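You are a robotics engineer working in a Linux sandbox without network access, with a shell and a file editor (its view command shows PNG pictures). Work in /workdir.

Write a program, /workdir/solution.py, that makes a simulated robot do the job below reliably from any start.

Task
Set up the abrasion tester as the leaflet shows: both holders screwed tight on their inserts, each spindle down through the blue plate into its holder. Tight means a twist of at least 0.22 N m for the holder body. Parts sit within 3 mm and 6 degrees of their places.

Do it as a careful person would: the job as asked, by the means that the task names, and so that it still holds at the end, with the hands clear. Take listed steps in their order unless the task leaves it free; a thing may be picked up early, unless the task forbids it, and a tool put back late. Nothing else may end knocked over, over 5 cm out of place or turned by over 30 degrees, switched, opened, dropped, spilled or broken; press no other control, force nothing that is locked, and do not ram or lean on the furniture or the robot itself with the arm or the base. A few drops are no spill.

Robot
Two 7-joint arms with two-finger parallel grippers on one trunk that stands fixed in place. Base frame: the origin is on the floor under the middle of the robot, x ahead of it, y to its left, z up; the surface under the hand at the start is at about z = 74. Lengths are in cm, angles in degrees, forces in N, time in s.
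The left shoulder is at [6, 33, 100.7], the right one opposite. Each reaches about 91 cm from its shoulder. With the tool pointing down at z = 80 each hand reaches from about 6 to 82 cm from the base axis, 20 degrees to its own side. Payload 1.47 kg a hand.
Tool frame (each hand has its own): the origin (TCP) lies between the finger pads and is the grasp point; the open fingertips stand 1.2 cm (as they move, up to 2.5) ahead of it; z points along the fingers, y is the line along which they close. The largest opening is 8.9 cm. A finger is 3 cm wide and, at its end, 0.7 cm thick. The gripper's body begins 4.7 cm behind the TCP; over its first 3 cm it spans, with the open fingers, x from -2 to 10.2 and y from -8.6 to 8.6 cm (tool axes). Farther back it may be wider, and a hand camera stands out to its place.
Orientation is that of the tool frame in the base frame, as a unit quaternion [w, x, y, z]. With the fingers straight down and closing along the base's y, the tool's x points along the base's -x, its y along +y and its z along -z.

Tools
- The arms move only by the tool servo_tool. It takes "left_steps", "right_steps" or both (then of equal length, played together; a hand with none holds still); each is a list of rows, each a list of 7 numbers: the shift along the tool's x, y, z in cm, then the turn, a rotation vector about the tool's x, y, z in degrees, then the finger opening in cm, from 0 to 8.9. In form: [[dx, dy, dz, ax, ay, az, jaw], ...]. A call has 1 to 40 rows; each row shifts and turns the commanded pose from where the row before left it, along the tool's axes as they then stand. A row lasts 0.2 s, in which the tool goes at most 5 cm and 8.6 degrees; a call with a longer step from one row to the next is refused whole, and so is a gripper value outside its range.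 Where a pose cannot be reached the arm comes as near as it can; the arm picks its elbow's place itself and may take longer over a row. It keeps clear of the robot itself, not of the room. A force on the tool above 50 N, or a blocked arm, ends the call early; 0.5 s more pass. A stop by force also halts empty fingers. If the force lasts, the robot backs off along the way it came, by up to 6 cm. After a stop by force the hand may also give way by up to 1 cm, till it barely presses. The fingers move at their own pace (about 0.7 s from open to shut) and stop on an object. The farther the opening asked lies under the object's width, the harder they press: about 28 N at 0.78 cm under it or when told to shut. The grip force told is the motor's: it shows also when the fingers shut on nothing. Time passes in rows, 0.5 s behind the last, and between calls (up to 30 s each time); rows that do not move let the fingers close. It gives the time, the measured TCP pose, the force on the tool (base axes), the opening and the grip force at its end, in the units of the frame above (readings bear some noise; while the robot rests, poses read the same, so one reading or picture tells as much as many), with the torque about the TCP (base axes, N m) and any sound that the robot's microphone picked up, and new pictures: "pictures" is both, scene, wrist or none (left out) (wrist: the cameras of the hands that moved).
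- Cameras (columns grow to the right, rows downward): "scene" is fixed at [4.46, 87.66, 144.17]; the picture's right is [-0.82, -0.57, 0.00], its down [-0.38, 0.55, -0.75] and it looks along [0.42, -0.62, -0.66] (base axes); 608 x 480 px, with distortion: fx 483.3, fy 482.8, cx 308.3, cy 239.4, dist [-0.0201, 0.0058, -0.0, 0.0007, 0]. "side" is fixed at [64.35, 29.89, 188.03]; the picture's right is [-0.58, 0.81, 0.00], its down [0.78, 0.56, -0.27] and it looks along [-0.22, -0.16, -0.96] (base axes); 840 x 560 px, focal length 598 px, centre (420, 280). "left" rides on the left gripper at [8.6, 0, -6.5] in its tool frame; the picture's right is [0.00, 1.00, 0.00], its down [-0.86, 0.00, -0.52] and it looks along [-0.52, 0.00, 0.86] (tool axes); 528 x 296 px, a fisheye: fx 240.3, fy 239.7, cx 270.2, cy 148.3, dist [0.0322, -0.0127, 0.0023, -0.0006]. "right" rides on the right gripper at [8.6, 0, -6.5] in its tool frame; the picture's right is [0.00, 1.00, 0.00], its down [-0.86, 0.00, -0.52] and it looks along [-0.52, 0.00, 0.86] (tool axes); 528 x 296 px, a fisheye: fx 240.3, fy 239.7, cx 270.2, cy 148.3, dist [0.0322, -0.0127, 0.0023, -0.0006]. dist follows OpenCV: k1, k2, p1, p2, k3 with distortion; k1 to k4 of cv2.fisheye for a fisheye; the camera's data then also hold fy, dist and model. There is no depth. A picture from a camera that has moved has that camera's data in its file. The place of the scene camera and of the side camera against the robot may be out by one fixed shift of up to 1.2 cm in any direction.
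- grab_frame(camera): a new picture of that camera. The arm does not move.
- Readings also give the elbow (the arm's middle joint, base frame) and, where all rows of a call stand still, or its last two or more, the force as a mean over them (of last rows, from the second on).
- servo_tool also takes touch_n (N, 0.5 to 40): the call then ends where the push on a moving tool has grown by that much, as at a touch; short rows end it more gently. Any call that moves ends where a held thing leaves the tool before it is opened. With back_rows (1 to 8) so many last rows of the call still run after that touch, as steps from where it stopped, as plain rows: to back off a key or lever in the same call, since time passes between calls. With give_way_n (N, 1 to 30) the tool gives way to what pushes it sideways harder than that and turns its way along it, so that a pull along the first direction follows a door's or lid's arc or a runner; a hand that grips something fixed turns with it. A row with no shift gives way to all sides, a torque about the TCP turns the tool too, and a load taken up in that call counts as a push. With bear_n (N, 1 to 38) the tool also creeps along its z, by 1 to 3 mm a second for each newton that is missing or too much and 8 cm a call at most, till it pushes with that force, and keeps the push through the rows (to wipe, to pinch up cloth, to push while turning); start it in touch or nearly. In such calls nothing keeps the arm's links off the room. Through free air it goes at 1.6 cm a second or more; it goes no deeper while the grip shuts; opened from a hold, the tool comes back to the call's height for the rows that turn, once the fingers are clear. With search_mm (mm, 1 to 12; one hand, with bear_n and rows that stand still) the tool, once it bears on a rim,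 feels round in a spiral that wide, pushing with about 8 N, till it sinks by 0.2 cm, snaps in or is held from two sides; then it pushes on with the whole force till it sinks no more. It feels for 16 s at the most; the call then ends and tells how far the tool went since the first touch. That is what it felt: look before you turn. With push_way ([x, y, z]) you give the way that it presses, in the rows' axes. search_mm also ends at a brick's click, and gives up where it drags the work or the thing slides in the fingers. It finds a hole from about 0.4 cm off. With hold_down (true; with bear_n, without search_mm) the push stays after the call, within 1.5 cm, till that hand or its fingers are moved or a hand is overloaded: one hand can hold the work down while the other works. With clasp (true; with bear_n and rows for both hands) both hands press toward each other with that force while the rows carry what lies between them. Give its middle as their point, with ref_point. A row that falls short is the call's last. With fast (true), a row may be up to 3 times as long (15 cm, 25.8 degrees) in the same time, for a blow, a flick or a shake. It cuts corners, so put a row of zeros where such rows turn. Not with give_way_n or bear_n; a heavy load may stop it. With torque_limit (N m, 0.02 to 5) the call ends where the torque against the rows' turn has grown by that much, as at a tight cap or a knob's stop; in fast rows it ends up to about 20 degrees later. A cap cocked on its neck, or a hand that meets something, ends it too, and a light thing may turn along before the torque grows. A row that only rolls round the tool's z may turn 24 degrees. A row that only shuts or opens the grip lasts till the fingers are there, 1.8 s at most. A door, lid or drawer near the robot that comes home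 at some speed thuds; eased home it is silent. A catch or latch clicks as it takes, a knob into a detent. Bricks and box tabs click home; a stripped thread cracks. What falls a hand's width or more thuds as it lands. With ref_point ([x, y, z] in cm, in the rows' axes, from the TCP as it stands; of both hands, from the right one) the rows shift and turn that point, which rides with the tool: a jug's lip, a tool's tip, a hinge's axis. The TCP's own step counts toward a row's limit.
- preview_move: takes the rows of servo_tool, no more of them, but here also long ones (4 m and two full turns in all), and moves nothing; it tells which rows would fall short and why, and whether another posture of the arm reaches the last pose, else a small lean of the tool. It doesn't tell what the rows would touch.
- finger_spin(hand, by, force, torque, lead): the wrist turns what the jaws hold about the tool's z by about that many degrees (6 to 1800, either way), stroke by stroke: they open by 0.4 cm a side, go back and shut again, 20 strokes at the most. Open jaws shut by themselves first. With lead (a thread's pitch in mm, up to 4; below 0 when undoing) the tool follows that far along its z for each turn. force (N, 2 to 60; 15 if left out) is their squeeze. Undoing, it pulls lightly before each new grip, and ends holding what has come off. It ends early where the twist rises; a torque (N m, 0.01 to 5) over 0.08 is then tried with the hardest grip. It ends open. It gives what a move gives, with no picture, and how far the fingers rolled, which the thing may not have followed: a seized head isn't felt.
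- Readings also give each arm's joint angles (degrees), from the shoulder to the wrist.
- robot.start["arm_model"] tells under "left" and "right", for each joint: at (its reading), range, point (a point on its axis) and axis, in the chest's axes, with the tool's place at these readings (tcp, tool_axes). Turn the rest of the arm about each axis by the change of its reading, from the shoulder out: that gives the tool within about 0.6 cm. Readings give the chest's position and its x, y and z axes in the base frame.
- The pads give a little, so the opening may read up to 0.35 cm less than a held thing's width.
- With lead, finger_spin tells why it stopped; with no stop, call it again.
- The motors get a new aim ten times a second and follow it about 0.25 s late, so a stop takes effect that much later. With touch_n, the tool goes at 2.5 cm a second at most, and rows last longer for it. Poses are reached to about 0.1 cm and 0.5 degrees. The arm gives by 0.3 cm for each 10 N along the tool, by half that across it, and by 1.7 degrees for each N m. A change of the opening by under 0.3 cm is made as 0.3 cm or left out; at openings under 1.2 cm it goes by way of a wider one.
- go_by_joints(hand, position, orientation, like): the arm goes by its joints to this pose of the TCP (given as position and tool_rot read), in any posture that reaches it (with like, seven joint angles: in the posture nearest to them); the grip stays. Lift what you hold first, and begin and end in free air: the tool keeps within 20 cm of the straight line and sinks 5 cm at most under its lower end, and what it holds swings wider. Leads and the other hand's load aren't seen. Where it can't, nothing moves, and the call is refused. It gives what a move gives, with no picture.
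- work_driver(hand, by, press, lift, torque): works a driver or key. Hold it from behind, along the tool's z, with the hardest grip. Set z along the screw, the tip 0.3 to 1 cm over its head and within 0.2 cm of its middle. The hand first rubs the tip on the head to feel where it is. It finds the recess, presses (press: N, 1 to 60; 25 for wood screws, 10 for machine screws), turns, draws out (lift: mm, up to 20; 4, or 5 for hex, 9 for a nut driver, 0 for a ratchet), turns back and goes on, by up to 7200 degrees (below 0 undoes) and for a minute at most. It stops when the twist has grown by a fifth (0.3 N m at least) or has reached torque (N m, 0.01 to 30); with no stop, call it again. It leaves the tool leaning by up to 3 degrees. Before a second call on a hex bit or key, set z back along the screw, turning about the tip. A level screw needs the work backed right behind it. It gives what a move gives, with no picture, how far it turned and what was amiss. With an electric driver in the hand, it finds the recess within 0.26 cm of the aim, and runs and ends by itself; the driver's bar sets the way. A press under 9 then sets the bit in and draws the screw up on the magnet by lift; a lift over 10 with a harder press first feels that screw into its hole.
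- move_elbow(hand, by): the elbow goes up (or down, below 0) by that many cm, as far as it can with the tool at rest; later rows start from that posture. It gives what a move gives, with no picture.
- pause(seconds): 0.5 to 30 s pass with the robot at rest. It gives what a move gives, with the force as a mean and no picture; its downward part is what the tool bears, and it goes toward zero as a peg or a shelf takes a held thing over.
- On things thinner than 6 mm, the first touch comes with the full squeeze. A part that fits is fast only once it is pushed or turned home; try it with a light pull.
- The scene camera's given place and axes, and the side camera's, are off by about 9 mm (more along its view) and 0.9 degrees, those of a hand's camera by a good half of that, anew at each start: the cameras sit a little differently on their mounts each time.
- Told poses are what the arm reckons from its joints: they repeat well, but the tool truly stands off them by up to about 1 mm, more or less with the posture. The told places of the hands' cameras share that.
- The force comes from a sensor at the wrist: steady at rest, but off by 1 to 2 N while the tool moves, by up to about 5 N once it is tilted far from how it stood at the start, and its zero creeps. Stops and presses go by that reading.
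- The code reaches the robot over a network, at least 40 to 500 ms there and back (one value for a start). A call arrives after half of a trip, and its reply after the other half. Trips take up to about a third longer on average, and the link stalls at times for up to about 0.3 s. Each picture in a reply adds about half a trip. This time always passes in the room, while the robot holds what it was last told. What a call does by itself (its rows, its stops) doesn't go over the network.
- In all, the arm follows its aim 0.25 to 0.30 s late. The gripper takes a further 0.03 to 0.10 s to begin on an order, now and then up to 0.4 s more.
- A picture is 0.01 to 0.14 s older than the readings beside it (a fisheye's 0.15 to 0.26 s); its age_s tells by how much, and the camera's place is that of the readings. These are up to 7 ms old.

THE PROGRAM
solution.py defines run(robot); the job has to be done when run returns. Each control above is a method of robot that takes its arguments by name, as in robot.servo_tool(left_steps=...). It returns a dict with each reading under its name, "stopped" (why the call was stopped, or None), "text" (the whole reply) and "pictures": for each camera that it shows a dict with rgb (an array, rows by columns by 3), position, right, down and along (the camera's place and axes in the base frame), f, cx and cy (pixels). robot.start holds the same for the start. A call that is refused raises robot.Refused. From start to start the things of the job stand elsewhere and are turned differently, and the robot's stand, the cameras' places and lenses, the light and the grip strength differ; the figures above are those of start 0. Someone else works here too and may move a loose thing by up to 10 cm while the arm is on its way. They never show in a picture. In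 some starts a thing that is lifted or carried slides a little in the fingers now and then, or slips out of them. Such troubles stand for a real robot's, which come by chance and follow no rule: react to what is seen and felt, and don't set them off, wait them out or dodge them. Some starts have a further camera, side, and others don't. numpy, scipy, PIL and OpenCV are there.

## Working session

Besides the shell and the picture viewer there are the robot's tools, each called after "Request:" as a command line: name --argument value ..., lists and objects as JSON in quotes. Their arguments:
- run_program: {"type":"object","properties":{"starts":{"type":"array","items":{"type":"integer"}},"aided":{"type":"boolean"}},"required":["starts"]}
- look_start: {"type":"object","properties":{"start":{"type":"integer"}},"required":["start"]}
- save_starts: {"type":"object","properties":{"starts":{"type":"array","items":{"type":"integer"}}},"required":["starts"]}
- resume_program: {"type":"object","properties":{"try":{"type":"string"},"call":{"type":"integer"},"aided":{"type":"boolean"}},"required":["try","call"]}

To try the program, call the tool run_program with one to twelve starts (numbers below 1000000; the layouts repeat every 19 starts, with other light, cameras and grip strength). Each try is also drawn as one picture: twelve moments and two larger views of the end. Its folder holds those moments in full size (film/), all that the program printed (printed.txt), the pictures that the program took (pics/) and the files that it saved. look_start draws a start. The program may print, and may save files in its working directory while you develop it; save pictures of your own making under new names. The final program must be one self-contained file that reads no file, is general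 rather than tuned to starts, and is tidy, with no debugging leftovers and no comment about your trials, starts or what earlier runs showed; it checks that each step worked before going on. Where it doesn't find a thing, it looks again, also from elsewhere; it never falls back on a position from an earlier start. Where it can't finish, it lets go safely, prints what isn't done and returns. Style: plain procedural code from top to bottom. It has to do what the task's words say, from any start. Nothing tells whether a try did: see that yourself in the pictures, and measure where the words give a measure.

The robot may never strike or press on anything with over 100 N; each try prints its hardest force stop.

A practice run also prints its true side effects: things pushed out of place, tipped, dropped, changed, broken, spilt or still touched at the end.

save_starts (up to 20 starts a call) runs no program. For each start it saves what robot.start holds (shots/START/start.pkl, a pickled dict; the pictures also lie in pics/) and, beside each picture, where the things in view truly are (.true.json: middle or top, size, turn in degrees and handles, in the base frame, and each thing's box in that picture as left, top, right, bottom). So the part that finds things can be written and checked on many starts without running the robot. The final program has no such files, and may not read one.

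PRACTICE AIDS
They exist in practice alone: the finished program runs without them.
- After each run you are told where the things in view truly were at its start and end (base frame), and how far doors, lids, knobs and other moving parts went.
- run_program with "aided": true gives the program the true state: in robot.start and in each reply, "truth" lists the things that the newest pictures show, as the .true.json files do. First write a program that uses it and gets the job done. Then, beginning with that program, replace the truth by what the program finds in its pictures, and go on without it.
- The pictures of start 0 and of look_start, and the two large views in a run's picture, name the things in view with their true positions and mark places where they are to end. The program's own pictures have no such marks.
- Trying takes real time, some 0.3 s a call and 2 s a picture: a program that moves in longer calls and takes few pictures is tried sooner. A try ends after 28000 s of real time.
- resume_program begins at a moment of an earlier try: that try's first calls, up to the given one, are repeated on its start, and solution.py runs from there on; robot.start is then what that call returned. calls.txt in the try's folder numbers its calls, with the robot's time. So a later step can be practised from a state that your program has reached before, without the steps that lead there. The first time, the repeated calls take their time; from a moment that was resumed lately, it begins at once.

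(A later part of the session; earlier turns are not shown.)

```bash
cd /workdir && ls && wc -l motion.py vision.py survey.py work.py aided.py && cat motion.py
```

```text
__pycache__
aided.py
ba.py
build.sh
cal.pkl
cam.py
dev.py
exp1.py
exp2.py
fake.py
fit0.py
kin.py
lib0.py
m1.py
m2.py
m3.py
m4.py
m5.py
mont.py
motion.py
pics
runs
shots
solution.py
st1.py
start0
survey.py
t1.py
t2.py
t3.py
t4.py
t5.py
t6.out
t6.py
t7.py
t8.py
t9.py
th0.pkl
th8.pkl
th8_left0.pkl
th8_left1.pkl
th8_right0.pkl
th8_right1.pkl
truth.py
v
vision.py
vw.py
work.py
x_left0.npy
x_right0.npy
  321 motion.py
  247 vision.py
   72 survey.py
  234 work.py
   59 aided.py
  933 total
import itertools

import cv2
import numpy as np
from scipy.ndimage import gaussian_filter1d
from scipy.optimize import least_squares
from scipy.spatial.transform import Rotation

HANDS = ("left", "right")
BENCH = 74.0

# Per kind of part (cm): the width that is gripped, the height of the fingertips over the
# part's foot, how much wider the fingers open, and the part's radius and height.
PARTS = {
    "ring": dict(width=0.8, tips=0.8, spare=1.7, radius=6.0, height=1.4),
    "cup": dict(width=4.8, tips=0.3, spare=1.6, radius=2.4, height=1.4),
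    "insert": dict(width=1.2, tips=0.9, spare=1.6, radius=1.9, height=1.9),
    "body": dict(width=2.1, tips=1.95, spare=1.6, radius=2.2, height=3.3),
    "ball": dict(width=1.9, tips=0.6, spare=1.4, radius=0.95, height=1.9),
    "plate": dict(width=1.6, tips=1.0, spare=1.8, radius=14.4, height=3.2),
    "spindle": dict(width=0.8, tips=6.7, spare=1.7, radius=1.0, height=9.6),
    "weight": dict(width=5.0, tips=0.7, spare=1.6, radius=2.5, height=2.7),
}

# The tester's base in its own frame: origin on the bench under its middle, x along its
# length, y toward the three pins.
DISCS = [(7.8, -2.0), (-7.8, -2.0)]
BALL_CUPS = [(11.2, 5.7), (-11.2, 5.7), (0.0, -4.0)]
PINS = [(5.5, 6.0), (-5.5, 6.0), (0.0, 4.7)]
CRANKS = [(x + 0.7, y) for x, y in PINS]

# The leaflet's steps: the part, its places, the height of its foot there, and the height
# at which it can first meet something on the way down.
STEPS = [
    ("ring", DISCS, 3.4, 5.5),
    ("cup", DISCS, 4.8, 4.8),
    ("insert", DISCS, 5.1, 6.2),
    ("body", DISCS, 5.9, 7.0),
    ("ball", BALL_CUPS, 7.65, 8.4),
    ("plate", [(0.0, 0.9)], 9.6, 10.8),
    ("spindle", DISCS, 7.7, 12.2),
    ("weight", DISCS, 13.85, 17.3),
]

COUNTS = dict(leaflet=1, stand=1, spindle=2, plate=1, ring=2, weight=2, cup=2, body=2, insert=2, ball=3)
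SOCKETS = (4.0, 8.6)
STAND_TOP = 0.6
RING_WALL = 5.6
GRIP_GIVE = 1.0

state = {}


class Trouble(Exception):
    """A step went wrong in a way that may be tried again."""


# ---------------------------------------------------------------- arms

def command(name, **arguments):
    state["reply"] = getattr(state["robot"], name)(**arguments)
    return state["reply"]


def reading(hand, name):
    return np.array(state["reply"][f"{hand}_{name}"], float)


def tool_pose(hand):
    w, x, y, z = reading(hand, "tool_rot")
    return reading(hand, "position"), Rotation.from_quat([x, y, z, w])


def wrap(angle):
    return (angle + 180) % 360 - 180


def about_z(angle):
    return Rotation.from_euler("z", angle, degrees=True)


def attitude(yaw, lean=0.0):
    """Fingers down, the camera on the side given by yaw, the fingers leaning toward that side."""
    return Rotation.from_euler("ZYX", [yaw, -lean, 180], degrees=True)


def yaw_and_lean(hand):
    x, y, z = tool_pose(hand)[1].as_matrix().T
    return np.degrees(np.arctan2(y[0], -y[1])), np.degrees(np.arctan2(x[2], -z[2]))


def shoulder(hand):
    return np.array(state["robot"].start["arm_model"][hand]["point"][0]) + state["robot"].start["chest position"]


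def bearing(hand, position):
    """Direction from the shoulder; the wrist is in the middle of its range at this yaw."""
    away = position - shoulder(hand)
    return np.degrees(np.arctan2(away[1], away[0]))


def stretch(hand, position, rotation):
    """Distance from the shoulder to the wrist joint; the straight arm measures 64.9."""
    axis = rotation.apply([0, 0, 1])
    back = shoulder(hand) - (position - 24.7 * axis)
    return np.hypot(back @ axis, np.linalg.norm(np.cross(back, axis)) - 7.6)


def fingertip(gap):
    """How far the fingertips stand ahead of the TCP at this opening."""
    return np.sqrt(5.5 ** 2 - (gap / 2 - 0.9) ** 2) - 3.0


def play(hand, rows, **options):
    """Sends rows (without their finger opening) in as many calls as it takes."""
    rows = [[*map(float, row), state["jaw"][hand]] for row in rows]
    for first in range(0, len(rows), 40):
        reply = command("servo_tool", **{hand + "_steps": rows[first:first + 40]}, **options)
        if reply["stopped"]:
            break
    return reply["stopped"]


def still(count):
    return [[0] * 6] * count


def set_jaw(hand, opening):
    state["jaw"][hand] = float(np.clip(opening, 0, 8.9))
    play(hand, still(4))


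def path_to(hand, position, yaw, lean, pace):
    """Poses from here to there; the wrist turns the way that stays inside its range."""
    here, (yaw_now, lean_now) = reading(hand, "position"), yaw_and_lean(hand)
    wrist = reading(hand, "joint angles")[6] * (1 if hand == "left" else -1) + bearing(hand, here)
    yaw_now = wrist + wrap(yaw_now - wrist)
    yaw = bearing(hand, position) + wrap(yaw - bearing(hand, position))
    count = int(max(np.linalg.norm(position - here) / pace, np.hypot(yaw - yaw_now, lean - lean_now) / 7.5)) + 1
    return [(here + t * (position - here), attitude(yaw_now + t * (yaw - yaw_now), lean_now + t * (lean - lean_now)))
            for t in np.arange(1, count + 1) / count]


def move(hand, position, yaw=None, lean=None, pace=4.0, touch=None):
    """Moves in a straight line; with touch, tells whether the hand met something."""
    position = np.array(position, float)
    if yaw is None:
        yaw, lean = yaw_and_lean(hand)
    poses = [tool_pose(hand)] + path_to(hand, position, yaw, lean, pace)
    rows = [[*r0.inv().apply(p1 - p0), *(r0.inv() * r1).as_rotvec(degrees=True)]
            for (p0, r0), (p1, r1) in zip(poses, poses[1:])]
    stopped = play(hand, rows + still(1), **({"touch_n": touch} if touch else {}))
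    if stopped and touch:
        return True
    if stopped or np.linalg.norm(reading(hand, "position") - position) > 1.5:
        raise Trouble(f"the {hand} arm did not get to {position.round()}")
    return False


def settle(hand, position, yaw, lean, pace=4.0):
    """Moves, then takes out what the arm's own error has left."""
    for _ in range(4):
        move(hand, position, yaw, lean, pace)
        here, rotation = tool_pose(hand)
        if np.linalg.norm(here - position) < 0.06 and (rotation.inv() * attitude(yaw, lean)).magnitude() < 0.006:
            break


def nudge(hand, shift, tilt=(0, 0, 0), spin=0.0, count=1, **options):
    """Shifts and tilts the commanded pose (base axes) and rolls the tool, keeping any push."""
    into_tool = tool_pose(hand)[1].inv()
    row = np.r_[into_tool.apply(shift), into_tool.apply(tilt)[:2], spin] / count
    return play(hand, [row] * count + still(3), **options)


# ---------------------------------------------------------------- keeping clear

def placed_at(thing, points):
    """Points of a thing's own frame in the robot's frame."""
    return about_z(thing["yaw"]).apply(np.array(points, float)) + thing["at"]


def block(thing, x, y, half_x, half_y, radius, height):
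    """An upright obstacle with a rounded rectangle as its plan."""
    return [*placed_at(thing, [x, y, height]), thing["yaw"], half_x, half_y, radius]


def blocks_of(thing):
    kind = thing["kind"]
    if kind == "base":
        return ([block(thing, 0, 0, 15.8, 9.3, 0, 3.4)] + [block(thing, x, y, 0, 0, 5.2, 4.8) for x, y in DISCS]
                + [block(thing, x, y, 0, 0, 1.3, 8.4) for x, y in BALL_CUPS]
                + [block(thing, x, y, 0, 0, 1.5, 9.1) for x, y in CRANKS]
                + [block(thing, x, y, 0, 0, 0.6, 10.8) for x, y in PINS])
    if kind == "stand":
        return [block(thing, 0, 0, 11.2, 2.8, 0, STAND_TOP)] + [block(thing, x, 0, 0, 0, 1.3, 3.6) for x in SOCKETS]
    if kind == "leaflet":
        return [block(thing, 8 + k, 0, 9 - k, 22, 0, 3.6 * (k + 1)) for k in range(8)]
    if kind == "plate":
        return ([block(thing, 0, 0, 12.8, 6.6, 0, 0.5), block(thing, 0, 0, 2.6, 0.8, 0, 3.2)]
                + [block(thing, x, -2.9, 0, 0, 1.2, 2.6) for x in (-7.8, 7.8)])
    if kind == "spindle":
        return [block(thing, 0, 0, 0, 0, 1.0, 6.2), block(thing, 0, 0, 0, 0, 0.45, 9.6)]
    return [block(thing, 0, 0, 0, 0, PARTS[kind]["radius"], PARTS[kind]["height"])]


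def obstacles(without=None):
    found = [b for thing in state["things"] if thing is not without for b in blocks_of(thing)]
    return np.array(found + [[*shoulder(hand)[:2], 135, 0, 0, 0, 9] for hand in HANDS])


def grid(xs, ys, zs):
    return np.array(list(itertools.product(xs, ys, zs)), float)


def finger_points(gap, side):
    sections = [(0, 1.5, 0.7), (0.9, 1.5, 0.7), (1.7, 1.5, 1.4), (3, 1.5, 1.4), (4, 2, 3.3), (5.5, 2, 3.6), (7, 2, 4.2)]
    return np.vstack([grid(np.linspace(-wide, wide, 5), side * (gap / 2 + np.linspace(0, thick, 3)), [fingertip(gap) - back])
                      for back, wide, thick in sections])


def gripper_points(gap):
    """Points on the fingers, the housing and the camera, in the tool frame."""
    around = np.radians(np.arange(0, 360, 15))
    housing = [np.c_[5.2 * np.cos(around), 6.2 * np.sin(around), np.full(24, z)] for z in (-7.5, -10, -14, -20)]
    camera = grid(np.linspace(3, 10.4, 6), np.linspace(-2.2, 2.2, 4), (-4.7, -8, -11))
    return np.vstack([finger_points(gap, 1), finger_points(gap, -1), *housing, camera])


def clearances(points, blocks):
    """Least distance of the points from each block."""
    offset = points[:, None, :] - blocks[:, :3]
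    cos, sin = np.cos(np.radians(blocks[:, 3])), np.sin(np.radians(blocks[:, 3]))
    along = np.maximum(abs(offset[..., 0] * cos + offset[..., 1] * sin) - blocks[:, 4], 0)
    across = np.maximum(abs(offset[..., 1] * cos - offset[..., 0] * sin) - blocks[:, 5], 0)
    return np.maximum(np.hypot(along, across) - blocks[:, 6], offset[..., 2]).min(0)


def travel(hand, position, yaw, lean, load=None, pace=4.0, exact=True):
    """Goes up, across and down, high enough for the hand and its load (points in the tool frame)."""
    points = gripper_points(state["jaw"][hand])
    points = points if load is None else np.vstack([points, load])
    blocks = obstacles(without=state["held"][hand])
    blocks = blocks[:-2]
    here = reading(hand, "position")
    path = path_to(hand, np.r_[position[:2], here[2]], yaw, lean, 2.0)
    for height in np.arange(max(here[2], position[2]), 115, 1.0):
        if all(clearances(r.apply(points) + [*p[:2], height], blocks).min(initial=9) > 1.8 for p, r in path):
            break
    if height > here[2] + 0.3:
        move(hand, [*here[:2], height], pace=2.0)
    move(hand, [*position[:2], height], yaw, lean, pace)
    if exact:
        settle(hand, position, yaw, lean, pace=2.0)
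    elif height > position[2] + 0.3:
        move(hand, position, yaw, lean, pace=2.0)


def park(hand):
    """Takes the hand to its own side of the bench, out of the other arm's way."""
    spot = shoulder(hand) + [24, 30 if hand == "left" else -30, 2]
    if np.linalg.norm(reading(hand, "position") - spot) > 3:
        travel(hand, spot, bearing(hand, spot), 0, exact=False)


def take_turn(hand):
    park(HANDS[1 - HANDS.index(hand)])


# ---------------------------------------------------------------- choosing grips

def foot_in_tool(kind, lean, side):
    """Where the middle of the part's foot lies in the tool frame when it is gripped."""
    part = PARTS[kind]
    from_corner = 1.5 if lean == 0 or kind in ("plate", "spindle") else 1.0
    over_foot = part["tips"] + from_corner * np.sin(np.radians(lean))
    on_edge = np.array([from_corner - 1.5, side * RING_WALL, fingertip(part["width"])])
    return on_edge + attitude(0, lean).inv().apply([0, 0, -over_foot])


def pose_cost(hand, foot, yaw, lean, in_tool, points, blocks):
    """How awkward it is to hold a part with its foot at this place; infinite if it cannot be done."""
    rotation = attitude(yaw, lean)
    position = foot - rotation.apply(in_tool)
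    reach = [stretch(hand, position + [0, 0, up], rotation) for up in (0, 14)]
    turn = abs(wrap(yaw - bearing(hand, position)))
    if max(reach) > 63.5 or min(reach) < 17 or turn > 150:
        return np.inf
    points = rotation.apply(points) + position
    gaps = clearances(points, blocks[blocks[:, 2] > points[:, 2].min()])
    if gaps.min() < 0.2:
        return np.inf
    return (3 * np.sum(np.maximum(1.5 - gaps, 0) ** 2) + 0.4 * max(max(reach) - 59, 0)
            + 0.2 * max(28 - min(reach), 0) + (turn / 150) ** 4 + turn / 600)


def best_grip(thing, goal):
    """The hand, lean and yaws with which the thing is best taken from where it is to the goal."""
    kind = thing["kind"]
    part = PARTS[kind]
    blocks = obstacles(without=thing)
    at_goal = blocks[np.hypot(*(blocks[:, :2] - goal["at"][:2]).T) > 1]
    at_start = blocks[np.hypot(*(blocks[:, :2] - thing["at"][:2]).T) > 1]
    points = np.vstack([gripper_points(part["width"] + extra) for extra in (0, part["spare"])])
    best = dict(cost=np.inf)
    for hand, lean, side in itertools.product(HANDS, (0, 12, 20, 28, 36), (1, -1) if kind == "ring" else (0,)):
        handicap = (lean / 10) ** 1.5 + 3 * state["misses"].count((id(thing), hand, lean))
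        if handicap > best["cost"]:
            continue
        in_tool = foot_in_tool(kind, lean, side)
        yaws = thing["yaw"] + np.array([0, 180]) if kind == "plate" else np.arange(0, 360, 10)
        later = yaws + goal["yaw"] - thing["yaw"] if kind == "plate" else yaws
        taking = np.array([pose_cost(hand, thing["at"], yaw, lean, in_tool, points, at_start) for yaw in yaws])
        if np.isinf(taking.min()):
            continue
        leaving = np.array([pose_cost(hand, goal["at"], yaw, lean, in_tool, points, at_goal) for yaw in later])
        first, second = [np.argmin(taking + leaving)] * 2 if kind == "plate" else (taking.argmin(), leaving.argmin())
        cost = handicap + taking[first] + leaving[second]
        if cost < best["cost"]:
            best = dict(cost=cost, hand=hand, lean=lean, in_tool=in_tool, take_yaw=yaws[first], leave_yaw=later[second])
    return best
```

```bash
cd /workdir && cat work.py aided.py
```

```text
# ---------------------------------------------------------------- picking and placing

def load_points(kind, grip):
    """The rim of a held part's foot, in the tool frame."""
    around = np.radians(np.arange(0, 360, 10))
    rim = PARTS[kind]["radius"] * np.c_[np.cos(around), np.sin(around), 0 * around]
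    return grip["in_tool"] + attitude(0, grip["lean"]).inv().apply(np.vstack([rim, rim / 2]))


def holds(hand, kind):
    return abs(reading(hand, "finger_gap") - PARTS[kind]["width"]) < 0.35 and reading(hand, "grasp_force") > 5


def hover(hand, thing, foot, yaw, lean, in_tool):
    """Brings the open hand to where its camera sees that place well."""
    rotation = attitude(yaw, lean)
    part = PARTS[thing["kind"]]
    back = 6 + part["height"] - part["tips"] + (5 if thing["kind"] in ("ring", "plate") else 0)
    travel(hand, foot - rotation.apply(in_tool + [0, 0, back]), yaw, lean)


def pick(thing, grip):
    hand, lean, kind = grip["hand"], grip["lean"], thing["kind"]
    part = PARTS[kind]
    take_turn(hand)
    state["jaw"][hand] = 8.0
    planned, turned = thing["at"].copy(), thing["yaw"]
    hover(hand, thing, planned, grip["take_yaw"], lean, grip["in_tool"])
    look_closely(hand, thing)
    if np.linalg.norm(thing["at"] - planned) > 0.8:
        raise Trouble(f"the {kind} is not where it was")
    yaw = grip["take_yaw"] + (wrap(thing["yaw"] - turned) if kind == "plate" else 0)
    position = thing["at"] - attitude(yaw, lean).apply(grip["in_tool"])
    state["jaw"][hand] = part["width"] + part["spare"]
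    settle(hand, position + [0, 0, part["height"] - part["tips"] + 1], yaw, lean, pace=2.0)
    look(hand, "near", kind=kind, at=thing["at"].copy(), yaw=thing["yaw"])
    if move(hand, position, yaw, lean, pace=0.5, touch=5):
        move(hand, position + [0, 0, 8], yaw, lean, pace=2.0)
        raise Trouble(f"the fingers met something on the way to the {kind}")
    settle(hand, position, yaw, lean)
    set_jaw(hand, part["width"] - GRIP_GIVE)
    if not holds(hand, kind):
        set_jaw(hand, part["width"] + part["spare"])
        move(hand, position + [0, 0, 8], yaw, lean, pace=2.0)
        raise Trouble(f"the grip on the {kind} missed")
    state["held"][hand] = thing
    look_in_hand(hand, thing, grip)
    move(hand, position + [0, 0, 4.5 if kind == "spindle" else 2], yaw, lean, pace=0.7)
    if kind == "spindle":
        state["emptied"].append(min(SOCKETS, key=lambda x: np.linalg.norm(placed_at([t for t in state["things"] if t["kind"] == "stand"][0], [x, 0, 0]) - thing["at"])))
    look_in_hand(hand, thing, grip, "lifted")


def lower_until_touch(hand, position, yaw, lean, slack):
    """Lowers a held part toward its place, hopping around it while the part lands too high."""
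    hops = [(0, 0)] + [(r * np.cos(a), r * np.sin(a)) for r, count in ((0.13, 6), (0.26, 12))
                       for a in np.arange(count) * 2 * np.pi / count]
    for hop in hops:
        spot = position + [*hop, 0]
        if hop != (0, 0):
            height = reading(hand, "position")[2] + 0.4
            move(hand, [*reading(hand, "position")[:2], height], yaw, lean)
            move(hand, [*spot[:2], height], yaw, lean)
        move(hand, spot - [0, 0, 0.6], yaw, lean, pace=0.2, touch=3.5)
        note("touch", (reading(hand, "position") - position).round(2), reading(hand, "wrist_force"))
        if reading(hand, "position")[2] < position[2] + slack:
            return True
    return False


def place(thing, grip, goal):
    hand, lean, yaw, kind = grip["hand"], grip["lean"], grip["leave_yaw"], thing["kind"]
    rotation = attitude(yaw, lean)
    above = [0, 0, goal["entry"] - goal["at"][2] + 1.0]
    travel(hand, goal["at"] - rotation.apply(grip["in_tool"]) + above + [0, 0, 5], yaw, lean, load_points(kind, grip), pace=3.0)
    look_in_hand(hand, thing, grip, "high")
    if holds(hand, kind):
        settle(hand, goal["at"] - rotation.apply(grip["in_tool"]) + above, yaw, lean, pace=1.5)
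    if not holds(hand, kind):
        state["held"][hand] = None
        raise Trouble(f"the {kind} slipped out")
    position = goal["at"] - rotation.apply(look_in_hand(hand, thing, grip))
    settle(hand, position + above, yaw, lean)
    if not lower_until_touch(hand, position, yaw, lean, 1.2 if kind == "ring" else 0.5):
        raise Trouble(f"the {kind} does not go into its place")
    set_jaw(hand, PARTS[kind]["width"] + 1.2)
    state["held"][hand] = None
    thing.update(at=goal["at"].copy(), yaw=goal["yaw"])
    move(hand, reading(hand, "position") + [0, 0, 4.5], yaw, lean, pace=1.0)
    state["jaw"][hand] = 8.0
    hover(hand, thing, thing["at"], yaw, lean, grip["in_tool"])
    look_closely(hand, thing, "placed")


# ---------------------------------------------------------------- screwing

def push(hand, centre, force, zero):
    """Presses the holder down with this force and none sideways; returns the shift that it took."""
    total = np.zeros(3)
    for _ in range(20):
        felt = reading(hand, "mean force") - zero
        position, rotation = tool_pose(hand)
        if abs(felt[2] - force) < 1.2 and np.hypot(*felt[:2]) < 1 + 0.02 * force:
            break
        down = np.clip(0.045 * (force - felt[2]), -0.5, 0.5)
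        shift = np.r_[0.4 * (centre - position)[:2] + 0.025 * felt[:2], -down]
        if total[2] < -0.5:
            shift[:2] -= total[:2] / total[2] * down
        tilt = np.degrees(np.cross(rotation.apply([0, 0, 1]), [0, 0, -1]))
        total += shift
        if nudge(hand, shift, 0.5 * tilt):
            raise Trouble("the push on the holder was stopped")
    note("push", _, position, felt.round(1), total.round(2))
    return total


def grip_neck(hand, neck, turn):
    """Takes the body by its neck, fingertips on its shoulder; returns the force read without load."""
    yaw = bearing(hand, neck) + turn
    move(hand, neck + [0, 0, 0.5], yaw, 0)
    settle(hand, neck, yaw, 0)
    play(hand, still(3))
    zero = reading(hand, "mean force")
    set_jaw(hand, PARTS["body"]["width"] - GRIP_GIVE)
    if not holds(hand, "body"):
        raise Trouble("the holder body is not between the fingers")
    return zero


def release_neck(hand):
    set_jaw(hand, 3.6)
    nudge(hand, [0, 0, 0.5])


def screw_tight(body, centre):
    """Runs the body down and tightens it; the push keeps the cup from turning along."""
    hand = min(HANDS, key=lambda h: abs(np.linalg.norm((centre - shoulder(h))[:2]) - 48))
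    take_turn(hand)
    neck = centre + [0, 0, PARTS["body"]["tips"] + fingertip(2.1)]
    state["jaw"][hand] = 4.5
    travel(hand, neck + [0, 0, 4], bearing(hand, neck) + 135, 0)
    for stroke in range(5):
        shift = push(hand, neck, 13, grip_neck(hand, neck, 135))
        if nudge(hand, [0, 0, -0.075], spin=270, count=18):
            raise Trouble("the holder body jams")
        nudge(hand, -shift)
        note("stroke", stroke, reading(hand, "position"), reading(hand, "wrist_force"))
        release_neck(hand)
        neck[2] = max(neck[2] - 0.075, centre[2] - 0.35 + PARTS["body"]["tips"] + fingertip(2.1))
        watch(hand, "stroke")
    for attempt in range(4):
        zero = grip_neck(hand, neck, 50)
        twist_zero = reading(hand, "torque")[2]
        push(hand, neck, 45, zero)
        nudge(hand, [0, 0, 0], spin=60, count=20)
        note("turned", reading(hand, "position"), reading(hand, "mean force") - zero, reading(hand, "torque"))
        watch(hand, "turned")
        shift = push(hand, neck, 45, zero)
        nudge(hand, [0, 0, 0], spin=-0.6)
        left = reading(hand, "torque")[2] - twist_zero
        stopped = nudge(hand, [0, 0, 0], spin=30, count=20, torque_limit=float(0.27 - left))
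        note("verify", left, stopped, reading(hand, "wrist_force"))
        watch(hand, "verified")
        if not stopped:
            push(hand, neck, 2, zero)
        release_neck(hand)
        if stopped and "torque" in stopped:
            break
    else:
        note("NOT TIGHT")
    for turn in (-45, 45):
        grip_neck(hand, neck, turn)
        release_neck(hand)
    body["at"] = centre - [0, 0, 0.35]
    state["jaw"][hand] = 8.0
    move(hand, neck + [0, 0, 7.5], pace=2.0)
    look_closely(hand, body, "screwed")


# ---------------------------------------------------------------- the job

def next_move(kind, goals):
    """Pairs loose parts with open places so that all of them can be served."""
    loose = [t for t in state["things"] if t["kind"] == kind and not t.get("set")]
    grips = {(i, j): best_grip(thing, goal) for i, thing in enumerate(loose) for j, goal in enumerate(goals)}
    count = min(len(loose), len(goals))
    pairings = [list(zip(parts, places)) for parts in itertools.combinations(range(len(loose)), count)
                for places in itertools.permutations(range(len(goals)), count)]
    pairing = min(pairings, key=lambda pairs: sum(min(grips[pair]["cost"], 50) for pair in pairs))
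    i, j = min(pairing, key=lambda pair: grips[pair]["cost"])
    return loose[i], goals[j], grips[i, j]


def do_step(kind, places, foot, entry):
    base = state["base"]
    goals = [dict(at=placed_at(base, [x, y, foot]), yaw=base["yaw"], entry=base["at"][2] + entry) for x, y in places]
    troubles = 0
    while goals:
        if not [t for t in state["things"] if t["kind"] == kind and not t.get("set")]:
            note("NONE LEFT", kind)
            return
        thing, goal, grip = next_move(kind, goals)
        if np.isinf(grip["cost"]):
            note("NO GRIP", kind)
            return
        note("plan", kind, thing["at"].round(1), goal["at"].round(1), {k: np.round(v, 1) if k != "hand" else v for k, v in grip.items()})
        try:
            pick(thing, grip)
            place(thing, grip, goal)
            if kind == "body":
                screw_tight(thing, goal["at"])
        except Trouble as trouble:
            note("TROUBLE", trouble)
            troubles += 1
            if troubles > 4 or any(state["held"].values()):
                raise
            note('missing', take_stock(sweep()))
            continue
        thing["set"] = True
        goals = [g for g in goals if g is not goal]


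def run(robot):
    state.update(robot=robot, reply=robot.start, things=[], misses=[], held=dict.fromkeys(HANDS),
                 jaw=dict.fromkeys(HANDS, 8.9), correction={hand: np.zeros(6) for hand in HANDS}, emptied=[])
    state["bench tint"] = {}
    cv2.setNumThreads(1)
    survey()
    for step in STEPS:
        do_step(*step)
    for hand in HANDS:
        park(hand)


import pickle, sys
LOG = {}
NAMES = {'clamp ring': 'ring', 'specimen cup': 'cup', 'pressing insert': 'insert', 'holder body': 'body', 'steel ball': 'ball',
         'guide plate': 'plate', 'spindle': 'spindle', 'loading weight': 'weight', 'abrasion tester base': 'base', 'spindle stand': 'stand', 'leaflet': 'leaflet'}
np.set_printoptions(precision=2, suppress=True, linewidth=200, legacy='1.25')
def note(*a):
    if 'out' not in LOG: LOG['out'] = open('out.txt', 'w', buffering=1)
    print('%.0f' % state['reply']['time'], *a, file=LOG['out'])
def look(hand, tag='survey', **more):
    r = state['robot'].grab_frame(camera=hand)
    if 'f' not in LOG: LOG['f'] = open('views.pkl', 'wb')
    p = dict(r['pictures'][hand]); p['png'] = cv2.imencode('.png', p.pop('rgb'))[1]
    pos, rot = tool_pose(hand)
    pickle.dump(dict(tag=tag, hand=hand, pic=p, truth=r.get('truth'), pos=pos, quat=rot.as_quat(), gap=float(reading(hand, 'finger_gap')), time=state['reply']['time'], joints=reading(hand, 'joint angles'), **more), LOG['f']); LOG['f'].flush()
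    view = {key: np.array(value) if isinstance(value, list) else value for key, value in r["pictures"][hand].items()}
    view.update(hand=hand, tool=tool_pose(hand), gap=float(reading(hand, "finger_gap")), truth=r.get('truth'))
    view["clear"] = clear_pixels(view)
    if hand in state["bench tint"]:
        view["colours"] = colours(view)
    T = r.get('truth') or []
    old = LOG.get('T')
    if old and [t['name'] for t in old] == [t['name'] for t in T]:
        held = [h['kind'] for h in state['held'].values() if h] + [more.get('kind')] * (tag != 'close')
        for a, b in zip(old, T):
            if np.linalg.norm(np.subtract(a['centre'], b['centre'])) > .18 and NAMES[a['name']] not in held: note('MOVED', tag, a['name'], a['centre'], b['centre'], b['tilt'])
    LOG['T'] = T
    return view
def conv(t):
    return dict(kind=NAMES[t['name']], at=np.array([*t['centre'][:2], t['foot_top_z'][0]], float), yaw=float(t['yaw']), tilt=t['tilt'])
def nearest(T, kind, at):
    c = [t for t in map(conv, T) if t['kind'] == kind]
    return min(c, key=lambda t: np.linalg.norm(t['at'] - at)) if c else None
def look_closely(hand, thing, tag='close'):
    view = look(hand, tag, kind=thing['kind'], at=thing['at'].copy(), yaw=thing['yaw'])
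    t = nearest(view['truth'], thing['kind'], thing['at'])
    if thing['kind'] == 'body' and np.linalg.norm(t['at'] - thing['at']) > 1:
        if tag != 'close': return
        F = find_on_bench([view], 'body', 1, [], 0.6, thing['at'][:2], (2, 2))
        if not F: raise Trouble('body not seen')
        g, s, y = match([view], LOOKS['body'], F[0]['at'], (.5, .5), .05)
        t = dict(at=g[s > s.max() - .004].mean(0), yaw=0, tilt=0)
    note(tag, thing['kind'], (t['at'] - thing['at']).round(2), t['tilt'])
    if t['tilt'] > 10: raise Trouble('tilted')
    if abs(t['at'][2] - thing['at'][2]) < .25: t['at'][2] = thing['at'][2]
    thing.update(at=t['at'], yaw=t['yaw'])
def look_in_hand(hand, thing, grip, tag='held'):
    p, r = tool_pose(hand); at = p + r.apply(grip['in_tool'])
    T = look(hand, tag, kind=thing['kind'], in_tool=grip['in_tool'], lean=grip['lean'])['truth']
    t = min([t for t in T if NAMES[t['name']] == thing['kind']], key=lambda t: np.linalg.norm(t['centre'] - at))
    foot = np.array(t['centre']) - [0, 0, PARTS[thing['kind']]['height'] / 2]
    note(tag, thing['kind'], r.inv().apply(foot - at).round(2), 'tilt', t['tilt'], 'gap', reading(hand, 'finger_gap'), reading(hand, 'grasp_force'))
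    return r.inv().apply(foot - p) if np.linalg.norm(foot - at) < 2 else grip['in_tool']
def watch(hand, tag):
    if tag == 'stroke': return
    T = state['robot'].grab_frame(camera=hand)['truth']; p = reading(hand, 'position')
    s = [(t['name'][-4:], t['centre'], t['yaw']) for t in T if np.hypot(*(np.array(t['centre']) - p)[:2]) < 3 and t['name'][-3:] in ('cup', 'ody')]
    note('watch', tag, s, (s[0][2] - s[1][2] + 180) % 360 - 180 if len(s) == 2 else '')
```

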